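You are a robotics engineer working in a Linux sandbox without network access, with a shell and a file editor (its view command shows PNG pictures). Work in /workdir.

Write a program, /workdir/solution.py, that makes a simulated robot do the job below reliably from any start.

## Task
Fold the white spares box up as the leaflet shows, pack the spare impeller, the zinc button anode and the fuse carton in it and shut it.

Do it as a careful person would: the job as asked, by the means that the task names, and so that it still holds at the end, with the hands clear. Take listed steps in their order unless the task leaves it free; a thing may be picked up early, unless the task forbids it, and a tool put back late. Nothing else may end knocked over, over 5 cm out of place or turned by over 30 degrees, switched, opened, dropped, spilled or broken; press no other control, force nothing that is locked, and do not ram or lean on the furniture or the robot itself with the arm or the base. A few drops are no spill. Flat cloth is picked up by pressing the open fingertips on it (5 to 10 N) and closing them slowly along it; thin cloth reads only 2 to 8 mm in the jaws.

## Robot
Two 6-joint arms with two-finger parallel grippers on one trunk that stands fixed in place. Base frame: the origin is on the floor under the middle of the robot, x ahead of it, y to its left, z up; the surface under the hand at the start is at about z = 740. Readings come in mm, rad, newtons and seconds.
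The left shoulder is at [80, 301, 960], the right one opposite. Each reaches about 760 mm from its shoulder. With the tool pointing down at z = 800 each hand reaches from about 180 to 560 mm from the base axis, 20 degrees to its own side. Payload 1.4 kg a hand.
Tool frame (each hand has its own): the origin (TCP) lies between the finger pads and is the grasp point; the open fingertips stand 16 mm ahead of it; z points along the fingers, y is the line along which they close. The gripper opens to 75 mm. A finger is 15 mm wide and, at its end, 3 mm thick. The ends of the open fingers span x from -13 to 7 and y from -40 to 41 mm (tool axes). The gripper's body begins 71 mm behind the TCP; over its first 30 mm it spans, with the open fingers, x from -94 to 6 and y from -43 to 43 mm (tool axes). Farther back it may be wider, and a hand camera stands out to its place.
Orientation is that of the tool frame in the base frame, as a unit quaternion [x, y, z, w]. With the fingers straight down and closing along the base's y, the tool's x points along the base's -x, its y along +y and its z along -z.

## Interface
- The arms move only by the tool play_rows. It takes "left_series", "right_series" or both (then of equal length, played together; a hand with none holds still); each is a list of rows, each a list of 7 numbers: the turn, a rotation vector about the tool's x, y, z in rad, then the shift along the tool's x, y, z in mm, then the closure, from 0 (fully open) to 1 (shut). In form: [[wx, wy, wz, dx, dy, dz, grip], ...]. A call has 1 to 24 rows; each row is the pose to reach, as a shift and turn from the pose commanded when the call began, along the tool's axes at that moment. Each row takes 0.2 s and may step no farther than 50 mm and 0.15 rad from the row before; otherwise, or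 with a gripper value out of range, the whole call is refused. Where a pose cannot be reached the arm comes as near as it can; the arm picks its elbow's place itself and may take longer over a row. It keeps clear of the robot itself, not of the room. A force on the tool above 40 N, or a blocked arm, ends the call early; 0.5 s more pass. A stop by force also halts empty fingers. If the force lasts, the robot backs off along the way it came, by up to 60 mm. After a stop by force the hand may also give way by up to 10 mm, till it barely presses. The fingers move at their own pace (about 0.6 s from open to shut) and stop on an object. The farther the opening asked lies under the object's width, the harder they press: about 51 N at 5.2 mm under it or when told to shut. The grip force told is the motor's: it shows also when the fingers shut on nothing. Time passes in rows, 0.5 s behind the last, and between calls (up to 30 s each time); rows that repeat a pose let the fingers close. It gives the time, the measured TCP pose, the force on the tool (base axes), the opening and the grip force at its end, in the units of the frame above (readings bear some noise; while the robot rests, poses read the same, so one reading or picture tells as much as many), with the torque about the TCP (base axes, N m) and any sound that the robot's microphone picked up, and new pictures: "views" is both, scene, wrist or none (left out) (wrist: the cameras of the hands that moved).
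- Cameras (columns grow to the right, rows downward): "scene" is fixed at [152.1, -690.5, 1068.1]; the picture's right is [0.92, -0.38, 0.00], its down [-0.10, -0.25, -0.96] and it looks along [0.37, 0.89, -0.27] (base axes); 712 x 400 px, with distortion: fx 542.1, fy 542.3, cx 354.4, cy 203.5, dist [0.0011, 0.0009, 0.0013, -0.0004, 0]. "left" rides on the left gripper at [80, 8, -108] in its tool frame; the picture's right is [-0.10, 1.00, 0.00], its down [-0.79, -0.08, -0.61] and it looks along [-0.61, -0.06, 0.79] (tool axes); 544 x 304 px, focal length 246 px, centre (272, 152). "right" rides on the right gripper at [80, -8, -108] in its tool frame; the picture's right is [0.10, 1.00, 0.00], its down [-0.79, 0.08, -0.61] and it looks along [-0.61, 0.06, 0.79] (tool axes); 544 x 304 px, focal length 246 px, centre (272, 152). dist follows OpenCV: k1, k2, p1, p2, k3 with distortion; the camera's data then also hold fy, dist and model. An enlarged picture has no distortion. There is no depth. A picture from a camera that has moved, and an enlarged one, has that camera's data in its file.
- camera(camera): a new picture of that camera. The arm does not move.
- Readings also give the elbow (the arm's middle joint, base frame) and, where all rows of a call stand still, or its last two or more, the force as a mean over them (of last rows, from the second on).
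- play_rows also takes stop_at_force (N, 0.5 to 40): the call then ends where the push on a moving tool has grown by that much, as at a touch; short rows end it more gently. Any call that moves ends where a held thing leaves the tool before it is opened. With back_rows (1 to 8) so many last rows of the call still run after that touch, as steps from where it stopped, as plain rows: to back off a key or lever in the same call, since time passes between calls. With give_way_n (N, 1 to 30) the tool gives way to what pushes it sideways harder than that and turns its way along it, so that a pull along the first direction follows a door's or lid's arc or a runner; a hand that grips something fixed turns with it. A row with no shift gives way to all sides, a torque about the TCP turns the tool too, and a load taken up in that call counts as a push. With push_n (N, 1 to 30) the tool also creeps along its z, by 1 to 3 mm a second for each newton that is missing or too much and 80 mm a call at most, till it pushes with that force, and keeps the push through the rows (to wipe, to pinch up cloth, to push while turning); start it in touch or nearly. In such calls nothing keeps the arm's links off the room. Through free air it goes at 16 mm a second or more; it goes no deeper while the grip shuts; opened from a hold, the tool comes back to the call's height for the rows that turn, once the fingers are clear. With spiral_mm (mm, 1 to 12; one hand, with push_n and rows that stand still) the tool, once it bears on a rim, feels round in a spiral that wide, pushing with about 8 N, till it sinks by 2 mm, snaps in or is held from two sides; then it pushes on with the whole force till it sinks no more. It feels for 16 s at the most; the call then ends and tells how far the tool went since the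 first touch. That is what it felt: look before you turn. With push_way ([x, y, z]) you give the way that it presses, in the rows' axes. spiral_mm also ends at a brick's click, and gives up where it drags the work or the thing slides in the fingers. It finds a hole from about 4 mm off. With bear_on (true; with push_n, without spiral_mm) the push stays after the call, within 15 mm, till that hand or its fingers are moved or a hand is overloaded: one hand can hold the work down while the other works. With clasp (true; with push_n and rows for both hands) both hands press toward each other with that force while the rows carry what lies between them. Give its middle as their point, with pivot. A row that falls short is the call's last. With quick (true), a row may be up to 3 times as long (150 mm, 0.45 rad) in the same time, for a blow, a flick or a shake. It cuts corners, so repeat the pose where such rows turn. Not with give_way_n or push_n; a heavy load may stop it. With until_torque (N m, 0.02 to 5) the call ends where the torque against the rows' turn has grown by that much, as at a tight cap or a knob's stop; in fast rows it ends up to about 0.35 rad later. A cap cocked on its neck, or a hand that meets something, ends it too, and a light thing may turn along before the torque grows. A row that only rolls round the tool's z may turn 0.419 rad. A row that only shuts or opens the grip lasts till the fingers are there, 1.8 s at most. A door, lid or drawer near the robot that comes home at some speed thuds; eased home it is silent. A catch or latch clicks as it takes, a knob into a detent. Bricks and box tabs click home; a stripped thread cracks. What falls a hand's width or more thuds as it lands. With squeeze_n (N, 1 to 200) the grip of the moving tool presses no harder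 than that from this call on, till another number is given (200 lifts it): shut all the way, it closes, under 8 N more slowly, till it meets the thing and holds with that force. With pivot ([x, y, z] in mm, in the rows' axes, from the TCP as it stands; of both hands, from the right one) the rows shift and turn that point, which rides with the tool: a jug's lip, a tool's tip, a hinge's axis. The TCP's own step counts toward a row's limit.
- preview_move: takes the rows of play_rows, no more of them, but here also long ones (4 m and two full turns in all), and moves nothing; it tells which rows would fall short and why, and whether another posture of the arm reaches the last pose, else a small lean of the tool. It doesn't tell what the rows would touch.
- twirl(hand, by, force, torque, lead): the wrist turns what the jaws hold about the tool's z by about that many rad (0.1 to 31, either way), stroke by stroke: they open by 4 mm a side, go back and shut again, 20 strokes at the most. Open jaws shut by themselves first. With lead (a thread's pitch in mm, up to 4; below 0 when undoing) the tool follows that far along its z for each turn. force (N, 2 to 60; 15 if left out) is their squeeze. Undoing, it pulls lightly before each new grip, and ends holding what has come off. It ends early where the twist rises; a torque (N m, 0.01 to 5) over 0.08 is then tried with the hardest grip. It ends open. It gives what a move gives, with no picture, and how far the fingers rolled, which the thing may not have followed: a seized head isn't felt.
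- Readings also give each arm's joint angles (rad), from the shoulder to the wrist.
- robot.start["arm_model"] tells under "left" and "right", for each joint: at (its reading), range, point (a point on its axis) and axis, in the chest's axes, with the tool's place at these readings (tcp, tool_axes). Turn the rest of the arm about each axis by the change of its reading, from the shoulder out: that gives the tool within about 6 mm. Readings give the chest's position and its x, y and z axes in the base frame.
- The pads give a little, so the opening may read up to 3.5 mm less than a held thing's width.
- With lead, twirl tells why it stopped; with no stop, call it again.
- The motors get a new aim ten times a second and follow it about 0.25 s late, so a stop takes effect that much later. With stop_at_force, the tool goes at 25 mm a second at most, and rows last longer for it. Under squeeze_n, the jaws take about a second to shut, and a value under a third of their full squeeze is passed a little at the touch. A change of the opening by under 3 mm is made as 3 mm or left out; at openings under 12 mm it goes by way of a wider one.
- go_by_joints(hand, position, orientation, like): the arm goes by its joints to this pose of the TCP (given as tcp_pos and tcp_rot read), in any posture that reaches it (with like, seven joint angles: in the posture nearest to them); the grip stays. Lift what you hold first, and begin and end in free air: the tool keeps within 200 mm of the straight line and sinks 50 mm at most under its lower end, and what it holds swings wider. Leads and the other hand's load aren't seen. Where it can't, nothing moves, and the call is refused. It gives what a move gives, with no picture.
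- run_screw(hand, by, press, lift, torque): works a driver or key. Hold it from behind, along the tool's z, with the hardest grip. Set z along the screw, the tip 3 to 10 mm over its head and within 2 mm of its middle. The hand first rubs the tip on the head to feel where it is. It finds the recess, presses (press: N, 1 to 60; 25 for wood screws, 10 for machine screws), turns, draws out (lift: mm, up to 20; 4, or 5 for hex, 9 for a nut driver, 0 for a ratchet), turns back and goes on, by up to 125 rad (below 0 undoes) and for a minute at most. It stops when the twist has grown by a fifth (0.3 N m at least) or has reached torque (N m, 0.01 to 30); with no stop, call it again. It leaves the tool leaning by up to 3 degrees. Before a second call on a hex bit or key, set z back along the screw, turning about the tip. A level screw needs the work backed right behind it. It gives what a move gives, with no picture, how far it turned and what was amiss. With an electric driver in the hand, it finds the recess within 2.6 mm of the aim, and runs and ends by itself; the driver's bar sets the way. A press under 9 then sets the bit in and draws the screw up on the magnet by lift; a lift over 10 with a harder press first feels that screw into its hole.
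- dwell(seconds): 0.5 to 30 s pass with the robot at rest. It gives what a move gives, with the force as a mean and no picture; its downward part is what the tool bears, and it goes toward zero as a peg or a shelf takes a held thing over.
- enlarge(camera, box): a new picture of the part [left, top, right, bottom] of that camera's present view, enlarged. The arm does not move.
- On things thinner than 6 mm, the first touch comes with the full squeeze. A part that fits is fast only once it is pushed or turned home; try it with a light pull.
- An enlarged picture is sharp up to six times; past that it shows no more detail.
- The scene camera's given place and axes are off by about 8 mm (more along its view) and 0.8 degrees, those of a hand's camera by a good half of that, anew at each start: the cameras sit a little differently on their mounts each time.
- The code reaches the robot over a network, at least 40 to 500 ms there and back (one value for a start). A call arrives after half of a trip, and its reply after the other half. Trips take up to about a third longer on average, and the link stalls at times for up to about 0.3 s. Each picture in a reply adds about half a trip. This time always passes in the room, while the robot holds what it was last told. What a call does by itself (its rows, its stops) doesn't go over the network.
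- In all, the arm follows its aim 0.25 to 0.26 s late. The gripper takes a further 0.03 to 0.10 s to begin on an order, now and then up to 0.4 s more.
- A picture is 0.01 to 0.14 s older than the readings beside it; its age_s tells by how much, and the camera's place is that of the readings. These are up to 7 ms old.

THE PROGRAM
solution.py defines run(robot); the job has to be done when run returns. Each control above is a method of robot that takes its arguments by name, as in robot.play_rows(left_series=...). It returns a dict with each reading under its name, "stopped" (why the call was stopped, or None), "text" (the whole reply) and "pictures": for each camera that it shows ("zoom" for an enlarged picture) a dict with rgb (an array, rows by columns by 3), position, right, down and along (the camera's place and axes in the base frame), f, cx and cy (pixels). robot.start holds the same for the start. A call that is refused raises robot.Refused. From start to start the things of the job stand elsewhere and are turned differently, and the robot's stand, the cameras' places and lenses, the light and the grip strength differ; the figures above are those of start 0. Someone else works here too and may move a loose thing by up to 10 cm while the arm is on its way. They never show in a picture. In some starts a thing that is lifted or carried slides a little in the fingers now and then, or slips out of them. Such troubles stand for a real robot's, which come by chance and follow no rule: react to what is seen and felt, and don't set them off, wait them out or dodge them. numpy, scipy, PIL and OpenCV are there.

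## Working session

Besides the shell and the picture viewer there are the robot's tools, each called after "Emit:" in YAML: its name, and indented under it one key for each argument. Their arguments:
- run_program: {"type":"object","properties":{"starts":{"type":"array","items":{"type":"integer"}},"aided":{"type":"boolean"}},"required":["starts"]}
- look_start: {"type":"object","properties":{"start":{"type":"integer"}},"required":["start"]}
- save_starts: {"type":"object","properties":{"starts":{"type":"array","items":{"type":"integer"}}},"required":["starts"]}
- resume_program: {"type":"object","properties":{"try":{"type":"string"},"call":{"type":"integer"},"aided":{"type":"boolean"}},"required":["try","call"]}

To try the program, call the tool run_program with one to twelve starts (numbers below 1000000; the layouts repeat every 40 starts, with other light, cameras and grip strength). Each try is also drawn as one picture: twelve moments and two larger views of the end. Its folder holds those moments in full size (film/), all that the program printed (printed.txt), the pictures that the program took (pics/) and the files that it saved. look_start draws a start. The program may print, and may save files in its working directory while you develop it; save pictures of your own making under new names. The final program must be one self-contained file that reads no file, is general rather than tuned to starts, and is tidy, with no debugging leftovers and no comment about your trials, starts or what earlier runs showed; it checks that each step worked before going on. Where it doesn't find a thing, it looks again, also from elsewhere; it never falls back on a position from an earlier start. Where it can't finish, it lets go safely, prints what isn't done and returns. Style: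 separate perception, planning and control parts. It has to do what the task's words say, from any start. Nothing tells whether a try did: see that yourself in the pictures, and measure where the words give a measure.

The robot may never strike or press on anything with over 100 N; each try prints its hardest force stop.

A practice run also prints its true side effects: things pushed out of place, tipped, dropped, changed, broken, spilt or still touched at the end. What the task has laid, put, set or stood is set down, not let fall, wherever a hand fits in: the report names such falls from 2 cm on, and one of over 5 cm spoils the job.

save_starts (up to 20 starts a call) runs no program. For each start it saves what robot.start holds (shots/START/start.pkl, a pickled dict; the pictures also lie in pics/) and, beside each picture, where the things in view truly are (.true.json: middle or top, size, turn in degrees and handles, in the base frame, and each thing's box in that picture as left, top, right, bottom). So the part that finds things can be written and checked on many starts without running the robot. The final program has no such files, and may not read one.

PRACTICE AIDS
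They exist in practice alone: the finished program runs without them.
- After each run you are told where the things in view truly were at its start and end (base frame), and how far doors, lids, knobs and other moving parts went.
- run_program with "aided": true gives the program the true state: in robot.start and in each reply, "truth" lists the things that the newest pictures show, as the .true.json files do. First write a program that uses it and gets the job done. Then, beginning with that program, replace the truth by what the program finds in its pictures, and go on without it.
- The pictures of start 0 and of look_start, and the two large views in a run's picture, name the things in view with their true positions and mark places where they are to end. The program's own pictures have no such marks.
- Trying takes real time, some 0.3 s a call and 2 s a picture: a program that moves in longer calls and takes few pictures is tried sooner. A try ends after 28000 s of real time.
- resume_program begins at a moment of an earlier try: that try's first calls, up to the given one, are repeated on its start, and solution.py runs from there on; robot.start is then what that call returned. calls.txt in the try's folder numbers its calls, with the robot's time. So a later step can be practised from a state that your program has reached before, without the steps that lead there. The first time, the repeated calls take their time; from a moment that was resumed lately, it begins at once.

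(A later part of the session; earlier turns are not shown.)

```bash
cd /workdir && ls && wc -l src/*.py dev/*.py
```

```text
__pycache__
b.sh
dev
geo.py
mont.py
pics
runs
shots
solution.py
src
start0
tab.py
  112 src/a_geometry.py
  132 src/b_arm.py
   89 src/c_box.py
  176 src/d_see.py
  180 src/e_plan.py
  149 src/f_control.py
  246 src/g_job.py
   43 dev/cal.py
  157 dev/common.py
   44 dev/e1.py
   14 dev/e10.py
    7 dev/e11.py
   22 dev/e2.py
   30 dev/e3.py
   35 dev/e4.py
   22 dev/e5.py
   25 dev/e6.py
   20 dev/e7.py
   18 dev/e8.py
   30 dev/e9.py
   63 dev/fit0.py
   23 dev/kin0.py
   15 dev/kin1.py
   11 dev/lib.py
   57 dev/lib0.py
   38 dev/mock.py
   15 dev/prof.py
   29 dev/rect.py
   15 dev/stiff.py
    6 dev/t.py
    9 dev/t2.py
   13 dev/top.py
 1845 total
```

```bash
cd /workdir && cat src/a_geometry.py src/b_arm.py src/c_box.py
```

```text
"""Fold the white spares box, pack the three spares in it and shut it."""
import cv2
import numpy as np
from scipy.optimize import least_squares
from scipy.spatial.distance import cdist
from scipy.spatial.transform import Rotation

# =============================================================================
# Geometry (mm and degrees; a pose is a 4 x 4 matrix)
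# =============================================================================

HANDS = ("left", "right")
SIDE = {"left": 1, "right": -1}
TABLE = 740.0
X, Y, Z = np.eye(3)


class Trouble(Exception):
    """A step did not work and cannot be put right."""


def opposite(hand):
    return HANDS[1 - HANDS.index(hand)]


def unit(v):
    v = np.asarray(v, float)
    return v / np.linalg.norm(v)


def cosd(a):
    return np.cos(np.radians(a))


def sind(a):
    return np.sin(np.radians(a))


def wrap(a):
    return (a + 180.0) % 360.0 - 180.0


def spin(rotvec):
    return cv2.Rodrigues(np.asarray(rotvec, float))[0]


def spin_of(rot):
    return Rotation.from_matrix(rot).as_rotvec()


def turn(axis, angle):
    return spin(unit(axis) * np.radians(angle))


def pose(rot=None, at=(0, 0, 0)):
    T = np.eye(4)
    T[:3, :3] = np.eye(3) if rot is None else rot
    T[:3, 3] = at
    return T


def inverse(T):
    return pose(T[:3, :3].T, -T[:3, :3].T @ T[:3, 3])


def carry(T, points):
    return np.asarray(points, float) @ T[:3, :3].T + T[:3, 3]


def shifted(T, by):
    return pose(T[:3, :3], T[:3, 3] + by)


def about(point, rot):
    """The motion that turns by rot about the point."""
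    point = np.asarray(point, float)
    return pose(rot, point - rot @ point)


def nudge(x):
    """The small motion given by a shift and a rotation vector."""
    return pose(spin(x[3:6]), x[:3])


def on_table(x, y, yaw):
    return pose(turn(Z, yaw), (x, y, TABLE))


def yaw_of(T):
    return float(np.degrees(np.arctan2(T[1, 0], T[0, 0])))


def blend(A, B, s):
    rot = A[:3, :3] @ spin(s * spin_of(A[:3, :3].T @ B[:3, :3]))
    return pose(rot, A[:3, 3] + s * (B[:3, 3] - A[:3, 3]))


def gap(A, B):
    """Distance and angle between two poses."""
    angle = np.linalg.norm(spin_of(A[:3, :3].T @ B[:3, :3]))
    return float(np.linalg.norm(A[:3, 3] - B[:3, 3])), float(np.degrees(angle))


def axes(z, x):
    """The rotation with this z axis whose x axis is nearest to x."""
    z = unit(z)
    x = unit(np.asarray(x, float) - z * np.dot(x, z))
    return np.column_stack([x, np.cross(z, x), z])


DOWN = axes(-Z, -X)

# =============================================================================
# Model of an arm
# =============================================================================

# Joints as used here: azimuth, shoulder, elbow, wrist pitch, wrist yaw, roll.
JOINT_LOW = np.array([-2.58, -1.535, 0.035, -1.535, -1.535, -2.059])
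JOINT_HIGH = np.array([2.58, 2.059, 3.054, 1.535, 1.535, 2.059])
UPPER_ARM, FOREARM, FOREARM_BEND = 264.0, 252.24, 0.2402
WRIST, HAND_LENGTH, HAND_OFFSET = 74.0, 166.3, 44.0
OPENING = 75.0
TIP = np.array([0.0, 0.0, 16.0])
STIFFNESS = np.array([80.0, 80.0, 80.0, 10.0, 10.0, 10.0]) * 1000.0  # N mm / rad


def arm_base(hand):
    return np.array([60.0, 300.0 * SIDE[hand], 960.0])


def joints_read(hand, reply):
    q, s = reply[hand + "_joint angles"], SIDE[hand]
    return np.array([-s * q[0], q[1], q[3], q[4], s * (q[5] - np.pi / 2), -s * q[6]])


def arm_chain(hand, q):
    """Shoulder, elbow, wrist pitch and wrist yaw points, and the tool's pose."""
    out = np.array([np.cos(q[0]), np.sin(q[0]), 0.0])
    left = np.array([-out[1], out[0], 0.0])
    fore, pitch = q[1] + q[2] - FOREARM_BEND, q[1] + q[2] + q[3] - np.pi / 2
    shoulder = arm_base(hand) + 20.0 * out
    elbow = shoulder + UPPER_ARM * (np.sin(q[1]) * out + np.cos(q[1]) * Z)
    wrist = elbow + FOREARM * (np.sin(fore) * out + np.cos(fore) * Z)
    ahead = np.cos(pitch) * out - np.sin(pitch) * Z
    under = -np.sin(pitch) * out - np.cos(pitch) * Z
    z = np.cos(q[4]) * ahead + np.sin(q[4]) * left
    beside = np.sin(q[4]) * ahead - np.cos(q[4]) * left
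    x = np.cos(q[5]) * under - np.sin(q[5]) * beside
    y = -np.sin(q[5]) * under - np.cos(q[5]) * beside
    knuckle = wrist + WRIST * ahead
    tool = pose(np.column_stack([x, y, z]), knuckle + HAND_LENGTH * z + HAND_OFFSET * x)
    return np.array([shoulder, elbow, wrist, knuckle]), tool


def forward(hand, q):
    return arm_chain(hand, q)[1]


def tip_jacobian(hand, q):
    """How far the fingertip moves for each joint's turn (mm / rad)."""
    tip = carry(forward(hand, q), TIP)
    return np.column_stack([(carry(forward(hand, q + 1e-5 * e), TIP) - tip) / 1e-5 for e in np.eye(6)])


def solve_arm(hand, T):
    """Joint angles for a tool pose, and the room left to the nearest limit (rad)."""
    x, z = T[:3, 0], T[:3, 2]
    w = T[:3, 3] - HAND_LENGTH * z - HAND_OFFSET * x - arm_base(hand)
    azimuth = np.arctan2(w[1], w[0])
    out = np.array([np.cos(azimuth), np.sin(azimuth), 0.0])
    left = np.array([-out[1], out[0], 0.0])
    yaw = np.arcsin(np.clip(z @ left, -1, 1))
    pitch = np.arctan2(-z[2], z @ out)
    r, h = np.hypot(w[0], w[1]) - 20.0 - WRIST * np.cos(pitch), w[2] + WRIST * np.sin(pitch)
    span = np.hypot(r, h)
    bend = np.arccos(np.clip((span**2 - UPPER_ARM**2 - FOREARM**2) / (2 * UPPER_ARM * FOREARM), -1, 1))
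    shoulder = np.arctan2(r, h) - np.arctan2(FOREARM * np.sin(bend), UPPER_ARM + FOREARM * np.cos(bend))
    elbow = bend + FOREARM_BEND
    under = -np.sin(pitch) * out - np.cos(pitch) * Z
    beside = np.sin(yaw) * (np.cos(pitch) * out - np.sin(pitch) * Z) - np.cos(yaw) * left
    q = np.array([azimuth, shoulder, elbow, pitch - shoulder - elbow + np.pi / 2, yaw, np.arctan2(-x @ beside, x @ under)])
    room = min((q - JOINT_LOW).min(), (JOINT_HIGH - q).min(), (UPPER_ARM + FOREARM - span) / 100.0)
    return q, float(room)


class ArmModel:
    """Where the tool and its camera truly are, given what the motors read."""

    # Joint zeros, base shift and turn, camera shift and turn, sag of three joints.
    SPREAD = np.r_[np.radians([0.3, 0.6, 0.6, 3, 3, 3]), [12.0] * 3, np.radians([0.6] * 3),
                   [4.0] * 3, np.radians([0.4] * 3), np.radians([0.6] * 3)]

    def __init__(self, hand, start):
        self.hand = hand
        self.x = np.zeros(len(self.SPREAD))
        self.mount = inverse(forward(hand, joints_read(hand, start))) @ Picture(start["pictures"][hand]).pose

    def offsets(self, q, x):
        fore = np.sin(q[1] + q[2] - FOREARM_BEND)
        hand = np.sin(q[1] + q[2] + q[3]) * np.cos(q[4])
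        return x[:6] + np.r_[0, x[18:21] * [np.sin(q[1]) + 0.7 * fore + 0.3 * hand - 1.3, fore + 0.4 * hand - 1, hand], 0, 0]

    def base(self, x):
        foot = arm_base(self.hand)
        return shifted(about(foot, spin(x[9:12])), x[6:9])

    def tool(self, q, x=None):
        x = self.x if x is None else x
        return self.base(x) @ forward(self.hand, q + self.offsets(q, x))

    def camera_mount(self, x=None):
        x = self.x if x is None else x
        return pose(spin(x[15:18]) @ self.mount[:3, :3], self.mount[:3, 3] + x[12:15])

    def joints_for(self, T):
        """The motor readings at which the tool truly has this pose, and their room."""
        q, room = solve_arm(self.hand, inverse(self.base(self.x)) @ T)
        span_room = room if room < min((q - JOINT_LOW).min(), (JOINT_HIGH - q).min()) else np.inf
        q = q - self.offsets(q, self.x)
        return q, float(min((q - JOINT_LOW).min(), (JOINT_HIGH - q).min(), span_room))

    def calibrate(self, sightings, fingertips=None):
        """Fit the model to (joints, camera pose, information) and to the fingertips' pixels."""
        roots = []
        for _, _, information in sightings:
            noise = np.linalg.inv(information) + np.diag(np.r_[[0.7] * 3, np.radians([0.2] * 3)] ** 2)
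            roots.append(np.linalg.cholesky(np.linalg.inv(noise)).T)

        def misfit(u):
            x = u * self.SPREAD
            mount, out = self.camera_mount(x), [u]
            for (q, seen, _), root in zip(sightings, roots):
                D = inverse(seen) @ self.tool(q, x) @ mount
                out.append(root @ np.r_[D[:3, 3], cv2.Rodrigues(D[:3, :3])[0].ravel()])
            if fingertips is not None:
                lens, pixels = fingertips
                out.append((lens.project(SEEN_TIPS, mount)[0] - pixels).ravel() / 0.4)
            return np.concatenate(out)

        fit = least_squares(misfit, self.x / self.SPREAD, loss="soft_l1", f_scale=2.5, max_nfev=12)
        self.x = fit.x * self.SPREAD
        return float(np.sqrt(np.mean(fit.fun[len(self.x):] ** 2)))


# =============================================================================
# Model of the box
# =============================================================================

# The box frame has its origin on the table under the middle of the floor; y points to the lid.
CARD = 3.0
HALF_X, HALF_Y, WALL = 96.5, 76.5, 53.0
EAR_HINGE, EAR = 73.2, 59.5
WING_HINGE, WING = 92.1, 44.6
LID, FLAP, WALL_TOP, INNER = 143.1, 44.0, 6.7, 51.7


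def symmetric(half):
    return half + [(-x, y) for x, y in half[::-1]]


def mirrored(outline, sx, sy=1):
    outline = [(sx * x, sy * y) for x, y in outline]
    return outline if sx * sy > 0 else outline[::-1]


def make_panels():
    """name: (parent, point of the crease, its axis, outline anticlockwise), all in the flat blank."""
    panels = {
        "floor": (None, None, None, symmetric([(96.5, -76.5), (96.5, 76.5)])),
        "front": ("floor", (0, -76.5), -X, symmetric([(97.8, -129.5), (97.8, -84), (96.5, -76.5)])),
        "top": ("front", (0, -129.5), -X, symmetric([(93.2, -136.2), (93.5, -129.5)])),
        "inner": ("top", (0, -136.2), -X, symmetric([(36, -188), (37.5, -191), (68.5, -191), (70, -188),
                                                    (90.5, -188), (93.2, -136.2)])),
        "back": ("floor", (0, 76.5), X, symmetric([(96.5, 76.5), (96.5, 129.6)])),
        "lid": ("back", (0, 129.6), X, symmetric([(92.3, 129.6), (92.3, 272.7)])),
        "flap": ("lid", (0, 272.7), X, symmetric([(87.2, 272.7), (75.2, 316.7)])),
    }
    side = [(96.5, -73.2), (149.3, -73.2), (149.3, 73.2), (96.5, 73.2)]
    ear = [(100, 73.2), (147.5, 73.2), (147.5, 113.2), (137.5, 133), (100, 133)]
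    wing = [(92.1, 136), (99, 137.3), (110, 144), (119, 153), (128, 167), (136.7, 185), (136.7, 248), (92.1, 265.6)]
    for s, sign in ((1, "+"), (-1, "-")):
        panels["side" + sign] = ("floor", (s * HALF_X, 0), -s * Y, mirrored(side, s))
        panels["front ear" + sign] = ("side" + sign, (0, -EAR_HINGE), -X, mirrored(ear, s, -1))
        panels["back ear" + sign] = ("side" + sign, (0, EAR_HINGE), X, mirrored(ear, s))
        panels["wing" + sign] = ("lid", (s * WING_HINGE, 0), -s * Y, mirrored(wing, s))
    return panels


PANELS = make_panels()


def panel_poses(place, angles):
    """For each panel, the motion that takes it from the flat blank to where it is."""
    poses = {"floor": place}
    for name, (parent, point, axis, _) in PANELS.items():
        if parent:
            poses[name] = poses[parent] @ about((*point, CARD / 2), turn(axis, angles.get(name, 0.0)))
    return poses


def inside(outline, points, margin=0.0):
    """Which of the points lie in the outline, grown by the margin (its convex hull)."""
    hull = cv2.convexHull(np.array(outline, np.float32))[:, 0].astype(float)
    along = np.roll(hull, -1, 0) - hull
    normal = np.column_stack([along[:, 1], -along[:, 0]]) / np.linalg.norm(along, axis=1)[:, None]
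    return (points[..., :2] @ normal.T - (hull * normal).sum(1)).max(-1) < margin


def edge_samples(outline, step):
    """Points along an outline, and the outward normals there."""
    points, normals = [], []
    for a, b in zip(np.array(outline, float), np.roll(np.array(outline, float), -1, 0)):
        length = np.linalg.norm(b - a)
        if length > 10:
            d = (b - a) / length
            for t in np.linspace(3, length - 3, max(2, int((length - 6) / step) + 1)):
                points.append([*(a + t * d), 0])
                normals.append([d[1], -d[0], 0])
    return np.array(points), np.array(normals)


def on_blank(points, margin=0.0):
    return np.any([inside(panel[3], points, margin) for panel in PANELS.values()], 0)


def make_blank_rim():
    points, normals = map(np.vstack, zip(*(edge_samples(panel[3], 4.0) for panel in PANELS.values())))
    free = ~on_blank(points + 4.5 * normals) & ~on_blank(points + 8 * normals)
    return points[free] + CARD * Z, normals[free]


BLANK_RIM = make_blank_rim()
```

```bash
cd /workdir && cat src/d_see.py src/e_plan.py
```

```text
# =============================================================================
# Perception
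# =============================================================================

SEEN_TIPS = np.array([[6.0, -39.2, 15.0], [6.0, 39.2, 15.0]])


class Picture:
    """A picture and the pose of its camera (x right, y down, z along the view)."""

    def __init__(self, data):
        self.rgb = np.ascontiguousarray(data["rgb"][..., :3])
        rot = Rotation.from_matrix(np.column_stack([data["right"], data["down"], data["along"]]))
        self.pose = pose(rot.as_matrix(), data["position"])
        self.focal = np.array([data["f"], data.get("fy", data["f"])], float)
        self.centre = np.array([data["cx"], data["cy"]], float)
        self.dist = np.array(data.get("dist", np.zeros(5)), float)
        self.size = np.array(self.rgb.shape[1::-1])
        self.joints = None

    def project(self, points, camera=None):
        """Pixels and depths of points."""
        camera = self.pose if camera is None else camera
        d = (np.asarray(points, float) - camera[:3, 3]) @ camera[:3, :3]
        u = d[..., :2] / np.maximum(d[..., 2:], 1.0)
        if self.dist.any():
            k1, k2, p1, p2 = self.dist[:4]
            x, y = u[..., 0], u[..., 1]
            r = np.minimum(x * x + y * y, 2.0)
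            k = 1 + k1 * r + k2 * r * r
            u = np.stack([x * k + 2 * p1 * x * y + p2 * (r + 2 * x * x),
                          y * k + p1 * (r + 2 * y * y) + 2 * p2 * x * y], -1)
        return u * self.focal + self.centre, d[..., 2]

    def shows(self, points, border=3):
        u, depth = self.project(points)
        return (depth > 20) & (u > border).all(-1) & (u < self.size - 1 - border).all(-1)

    def on_level(self, pixels, z):
        """The points at height z that these pixels show."""
        u = (np.asarray(pixels, float) - self.centre) / self.focal
        rays = np.concatenate([u, np.ones_like(u[..., :1])], -1) @ self.pose[:3, :3].T
        return self.pose[:3, 3] + rays * (z - self.pose[2, 3]) / rays[..., 2:]


def sample(image, pixels):
    pixels = np.asarray(pixels, np.float32)
    flat = pixels.reshape(-1, pixels.shape[-2], 2)
    out = cv2.remap(image, flat[..., 0], flat[..., 1], cv2.INTER_LINEAR, borderMode=cv2.BORDER_REPLICATE)
    return out.reshape(pixels.shape[:-1] + image.shape[2:])


def brownness(rgb):
    g = cv2.GaussianBlur(rgb, (0, 0), 1).astype(np.float32)
    return (g[..., 0] - g[..., 2]) / (g.sum(-1) + 30)


def whiteness(rgb):
    g = rgb.astype(np.float32)
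    return 1.5 * g[..., 2] - 0.5 * g[..., 0]


def image_normals(picture, points, tangents, outward, camera=None):
    u = picture.project(points, camera)[0]
    t = picture.project(points + tangents, camera)[0] - u
    n = np.column_stack([t[:, 1], -t[:, 0]]) / (np.linalg.norm(t, axis=1)[:, None] + 1e-9)
    return u, n * np.sign(((picture.project(points + outward, camera)[0] - u) * n).sum(1))[:, None]


def peak(profiles, steps):
    """Place and height of each profile's highest point."""
    k = profiles[:, 1:-1].argmax(1) + 1
    a, b, c = (profiles[np.arange(len(k)), k + i] for i in (-1, 0, 1))
    return steps[k] + (steps[1] - steps[0]) * np.clip(0.5 * (a - c) / np.minimum(a - 2 * b + c, -1e-3), -1, 1), b


def locate_camera(picture, place, reach=25):
    """Fit the camera's pose to the rim of the flat blank: (pose, information, points that fit) or None."""
    points, normals = carry(place, BLANK_RIM[0]), BLANK_RIM[1] @ place[:3, :3].T
    white, brown = whiteness(picture.rgb), brownness(picture.rgb)
    prior = np.diag(0.3 / np.array([25.0] * 3 + [0.1] * 3) ** 2)
    camera = picture.pose
    for radius in [r for r in (40, 25, 14, 8, 4, 3, 2) if r <= reach]:
        u, n = image_normals(picture, points, np.cross(normals, Z), normals, camera)
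        steps = np.arange(-radius - 2, radius + 2.01, 0.5)
        levels = sample(white, u[:, None] + steps[:, None] * n[:, None])
        offset, drop = peak(levels[:, :-4] - levels[:, 4:], steps[2:-2])
        edge = u + offset[:, None] * n
        good = ((drop > 25) & (sample(brown, edge + 5 * n) > 0.06) & (picture.project(points, camera)[1] > 30)
                & (edge > 3).all(1) & (edge < picture.size - 4).all(1))
        if good.sum() < 30:
            return None
        for _ in range(4):
            def misfit(x):
                return ((picture.project(points[good], camera @ nudge(x))[0] - edge[good]) * n[good]).sum(1)
            r = misfit(np.zeros(6))
            J = np.column_stack([(misfit(1e-4 * e) - r) / 1e-4 for e in np.eye(6)])
            weight = 1 / (1 + (r / max(0.4, radius / 6)) ** 2)
            D = inverse(picture.pose) @ camera
            H = J.T @ (J * weight[:, None]) + prior
            camera = camera @ nudge(-np.linalg.solve(H, J.T @ (weight * r) + prior @ np.r_[D[:3, 3], spin_of(D[:3, :3])]))
    fitting = int((np.abs(r) < 1).sum())
    return (camera, H, fitting) if fitting >= max(60, 0.8 * len(r)) else None


def blank_guesses(picture, count=4):
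    """Likely places of the flat blank, best first, from the picture's colours on the table."""
    cell, low = 6.0, np.array([-150.0, -900.0])
    grid = np.stack(np.meshgrid(np.arange(220), np.arange(300), indexing="ij"), -1) * cell + low
    points = np.concatenate([grid, np.full(grid.shape[:2] + (1,), TABLE + CARD)], -1)
    u = picture.project(points)[0]
    brown, level = sample(brownness(picture.rgb), u), sample(picture.rgb.min(-1), u)
    seen = picture.shows(points)
    bench = seen & (brown > 0.08)
    white = seen & (brown < 0.05) & (level > (1.25 * np.median(level[bench]) if bench.any() else 90))
    offsets = np.stack(np.meshgrid(*[np.arange(-58, 59)] * 2, indexing="ij"), -1) * cell
    body = on_blank(offsets).astype(np.float32)
    ring = on_blank(offsets, 22).astype(np.float32) - body
    on_body = white - 3.0 * bench.astype(np.float32)
    on_ring = 2.5 * bench - 2.5 * white.astype(np.float32)
    found = []
    for yaw in range(0, 360, 5):
        M = cv2.getRotationMatrix2D((58, 58), yaw, 1)
        score = sum(cv2.filter2D(image.astype(np.float32), -1, cv2.warpAffine(kernel, M, (117, 117)),
                                 borderType=cv2.BORDER_CONSTANT) for image, kernel in ((on_body, body), (on_ring, ring)))
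        i = np.unravel_index(score.argmax(), score.shape)
        found.append((float(score[i]), *grid[i], yaw))
    guesses = []
    for _, x, y, yaw in sorted(found, reverse=True):
        if all(abs(wrap(yaw - yaw_of(g))) > 12 for g in guesses):
            guesses.append(on_table(x, y, yaw))
    return guesses[:count]


def find_blank(picture, guesses=None):
    """The blank's place and the camera's corrected pose, or None."""
    best = None
    for guess in blank_guesses(picture) if guesses is None else guesses:
        fit = locate_camera(picture, guess, 14)
        if fit and (best is None or fit[2] > best[1][2]):
            best = guess, fit
    if best is None:
        return None
    guess, (camera, _, _) = best

    def moved(x):
        return shifted(about(guess[:3, 3], spin([0, 0, x[2]])), [x[0], x[1], 0])

    def misfit(x):
        D = inverse(picture.pose) @ moved(x) @ camera
        return np.r_[D[:3, 3] / 8.0, spin_of(D[:3, :3]) / 0.009]

    M = moved(least_squares(misfit, np.zeros(3)).x)
    return (M @ guess, M @ camera) if gap(M @ camera, picture.pose)[1] < 10 else None


def find_fingertips(pictures, mount):
    """The pixels of the two open fingertips, which stay dark while the background changes."""
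    brightest = np.max([p.rgb.max(-1) for p in pictures], 0).astype(np.float32)
    tips = []
    for u in pictures[0].project(SEEN_TIPS, mount)[0]:
        corner = u.astype(int) - (26, 24)
        patch = cv2.resize(brightest[corner[1]:corner[1] + 52, corner[0]:corner[0] + 52], None, fx=4, fy=4,
                           interpolation=cv2.INTER_CUBIC)
        dark = patch < 0.5 * (np.percentile(patch, 3) + np.percentile(patch, 80))
        labels = cv2.connectedComponents(dark.astype(np.uint8))[1]
        if not labels[-1].any():
            return None
        rows, columns = np.nonzero(labels == np.bincount(labels[-1])[1:].argmax() + 1)
        if rows.min() == 0:
            return None
        end = rows < rows.min() + 10
        tips.append(corner + (np.array([columns[end].mean(), rows[end].mean()]) + 0.5) / 4 - 0.5)
    return pictures[0], np.array(tips)


# =============================================================================
# Planning
# =============================================================================

BEAM = (np.array([-100.0, -440.0, 795.0]), np.array([165.0, 440.0, 860.0]))

PARK = {hand: np.array([SIDE[hand] * 0.9, 0.0, 1.6, 1.4, 0.0, 0.0]) for hand in HANDS}


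def box_surface(low, high, step):
    ticks = [np.linspace(a, b, max(2, int(np.ceil((b - a) / step)) + 1)) for a, b in zip(low, high)]
    points = np.stack(np.meshgrid(*ticks, indexing="ij"), -1).reshape(-1, 3)
    return points[((points == low) | (points == high)).any(1)]


def make_finger():
    points = []
    for z in (16, 12, 8, 3, -3, -10, -17, -24, -32, -40, -48, -58):
        far = np.interp(-z, [-16, 0, 21, 32, 41, 47], [-6, -19, -40, -56, -75, -95])
        thick = np.interp(-z, [-16, 10, 50], [3, 6, 22.5])
        points += [(x, y, z) for x in np.linspace(far, 6.5, int((6.5 - far) / 9) + 2) for y in (0, thick)]
    return np.array(points)


FINGER = make_finger()
PALM = np.vstack([box_surface((-95, -44, -100), (7, 44, -60), 14), box_surface((-76, -32, -190), (-12, 32, -100), 22),
                  box_surface((66, -21, -129), (94, 21, -101), 14), box_surface((-12, -8, -135), (66, 8, -115), 16)])


def hand_points(width):
    """Points on the fingers and on the rest of the hand, in the tool's axes."""
    finger = FINGER + (0, width / 2, 0)
    return np.vstack([finger, finger * (1, -1, 1)]), PALM


def box_distance(points, low, high):
    d = np.maximum(low - points, points - high)
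    return np.linalg.norm(np.maximum(d, 0), axis=-1) + np.minimum(d.max(-1), 0)


def hull_planes(outline):
    hull = cv2.convexHull(np.array(outline, np.float32))[:, 0].astype(float)
    along = np.roll(hull, -1, 0) - hull
    normal = np.column_stack([along[:, 1], -along[:, 0]]) / np.linalg.norm(along, axis=1)[:, None]
    return normal, (hull * normal).sum(1)


PANEL_PLANES = {name: hull_planes(panel[3]) for name, panel in PANELS.items()}


def panel_distance(name, place, points):
    p = (points - place[:3, 3]) @ place[:3, :3]
    normal, offset = PANEL_PLANES[name]
    beside, over = (p[:, :2] @ normal.T - offset).max(1), np.abs(p[:, 2] - CARD / 2) - CARD / 2
    return np.hypot(np.maximum(beside, 0), np.maximum(over, 0)) + np.minimum(np.maximum(beside, over), 0)


def arm_balls(hand, T):
    """Centres and radii of balls that fill the arm behind the hand."""
    _, elbow, wrist, knuckle = arm_chain(hand, solve_arm(hand, T)[0])[0]
    centres = np.vstack([np.linspace(elbow, wrist, 7), np.linspace(wrist, knuckle, 3)])
    return centres, np.r_[[42.0] * 7, 48, 55, 55]


def hands_apart(poses, widths):
    """The least distance between the two arms."""
    clouds = []
    for hand in HANDS:
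        points = carry(poses[hand], np.vstack(hand_points(widths[hand]))[::3])
        centres, radii = arm_balls(hand, poses[hand])
        clouds.append((np.vstack([points, centres]), np.r_[np.zeros(len(points)), radii]))
    (a, ra), (b, rb) = clouds
    return float((cdist(a, b) - ra[:, None] - rb).min())


LEAFLET_SIZE, LEAFLET_LEAN = (420.0, 297.0), 30.0
MARGIN = {"beam": 24.0, "table": 10.0, "leaflet": 18.0, "things": 12.0, "arm": 22.0, "joints": 1.0}


def leaflet_distance(stand, points):
    """Distance from the wedge that the leaflet and its prop fill."""
    x, y, z = carry(inverse(stand), points).T
    width, length = LEAFLET_SIZE
    return np.max([z * sind(LEAFLET_LEAN) - x * cosd(LEAFLET_LEAN), np.abs(y) - width / 2 - 10,
                   z - length * cosd(LEAFLET_LEAN)], 0)


def placed(rot, tool_point, at):
    return pose(rot, at - rot @ np.asarray(tool_point, float))


def backed(T, by):
    return shifted(T, -by * T[:3, 2])


def ends(sign):
    return "+" if sign > 0 else "-"


class Layout:
    """Where the box and the things around it are, and the poses that follow from that."""

    def __init__(self, place):
        self.angles, self.leaflet, self.things = {}, None, []
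        self.set_place(place)

    def set_place(self, place):
        """u points away from the robot across the box, v from the lid to the front wall."""
        self.place, self.far = place, int(np.sign(place[0, 0]))
        self.u, self.v = self.far * place[:3, 0], -place[:3, 1]
        self.front_hand, self.lid_hand = HANDS if self.v[1] > 0 else HANDS[::-1]

    def spot(self, u, v, z):
        return self.place[:3, 3] + u * self.u + v * self.v + z * Z

    def tilt(self, camera, lean_u=0.0, lean_v=0.0):
        """A tool pointing down with its camera to that side, its top then leant along u and v."""
        return turn(np.cross(Z, self.v), lean_v) @ turn(np.cross(Z, self.u), lean_u) @ axes(-Z, camera)

    def panel(self, name, **changes):
        return panel_poses(self.place, {**self.angles, **changes})[name]

    def clearances(self, hand, T, width, panels, other=None):
        """How far an arm keeps from each obstacle, beyond the margin that it needs."""
        points = carry(T, np.vstack(hand_points(width)))
        centres, radii = arm_balls(hand, T)
        points, radii = np.vstack([points, centres]), np.r_[np.zeros(len(points)), radii]
        found = {"beam": box_distance(points, *BEAM), "table": points[:, 2] - TABLE}
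        if self.leaflet is not None:
            found["leaflet"] = leaflet_distance(self.leaflet, points)
        if self.things:
            found["things"] = np.min([np.maximum(np.linalg.norm(points[:, :2] - centre[:2], axis=1) - radius,
                                                 points[:, 2] - TABLE - height) for centre, radius, height in self.things], 0)
        found.update({name: panel_distance(name, P, points) for name, P in panels.items()})
        out = {name: float((d - radii).min()) - MARGIN.get(name, 10.0) for name, d in found.items()}
        if other is not None:
            out["arm"] = hands_apart({hand: T, opposite(hand): other[0]}, {hand: width, opposite(hand): other[1]}) - MARGIN["arm"]
        return out

    def route(self, model, start, goal, width, other):
        """Joint angles to pass through from start to goal, as clear of everything as the two ends allow."""
        panels = panel_poses(self.place, self.angles)
        tools = [model.tool(q) for q in (start, goal)]
        at_ends = [self.clearances(model.hand, T, width, panels, other) for T in tools]
        known = {}

        def leg(a, b):
            key = a.tobytes() + b.tobytes()
            if key not in known:
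                worst = 0.0
                for q in np.linspace(a, b, 3 + int(np.abs(b - a).max() / 0.07))[1:]:
                    T = model.tool(q)
                    away = [0.15 * gap(T, end)[0] for end in tools]
                    for name, c in self.clearances(model.hand, T, width, panels, other).items():
                        worst = min(worst, c - min(0.0, *(e[name] + d - 2 for e, d in zip(at_ends, away))))
                known[key] = worst
            return known[key]

        def stops(T):
            poses = [backed(T, 50), shifted(T, 60 * Z), shifted(backed(T, 40), 60 * Z), shifted(T, 120 * Z)]
            return [[]] + [[q] for q, room in map(model.joints_for, poses) if room > 0]

        def cost(way):
            return sum(np.abs(b - a).max() + 0.2 for a, b in zip(way, way[1:]))

        chance = np.random.default_rng(0)
        middles = [np.clip((start + goal) / 2 + chance.normal([0, -0.25, -0.1, 0, 0, 0], 0.3), JOINT_LOW + 0.05, JOINT_HIGH - 0.05)
                   for _ in range(12)]
        ways = [[start, *a, *m, *b, goal] for a in stops(tools[0]) for b in stops(tools[1])
                for m in [[]] + [[q] for q in middles + [PARK[model.hand]]]]
        best, best_score = None, -np.inf
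        for way in sorted(ways, key=cost):
            score = 0.0
            for a, b in zip(way, way[1:]):
                score = min(score, leg(a, b)) if score > best_score else score
            if score > best_score:
                best, best_score = way, score
            if best_score >= 0:
                break
        return best[1:], best_score
```

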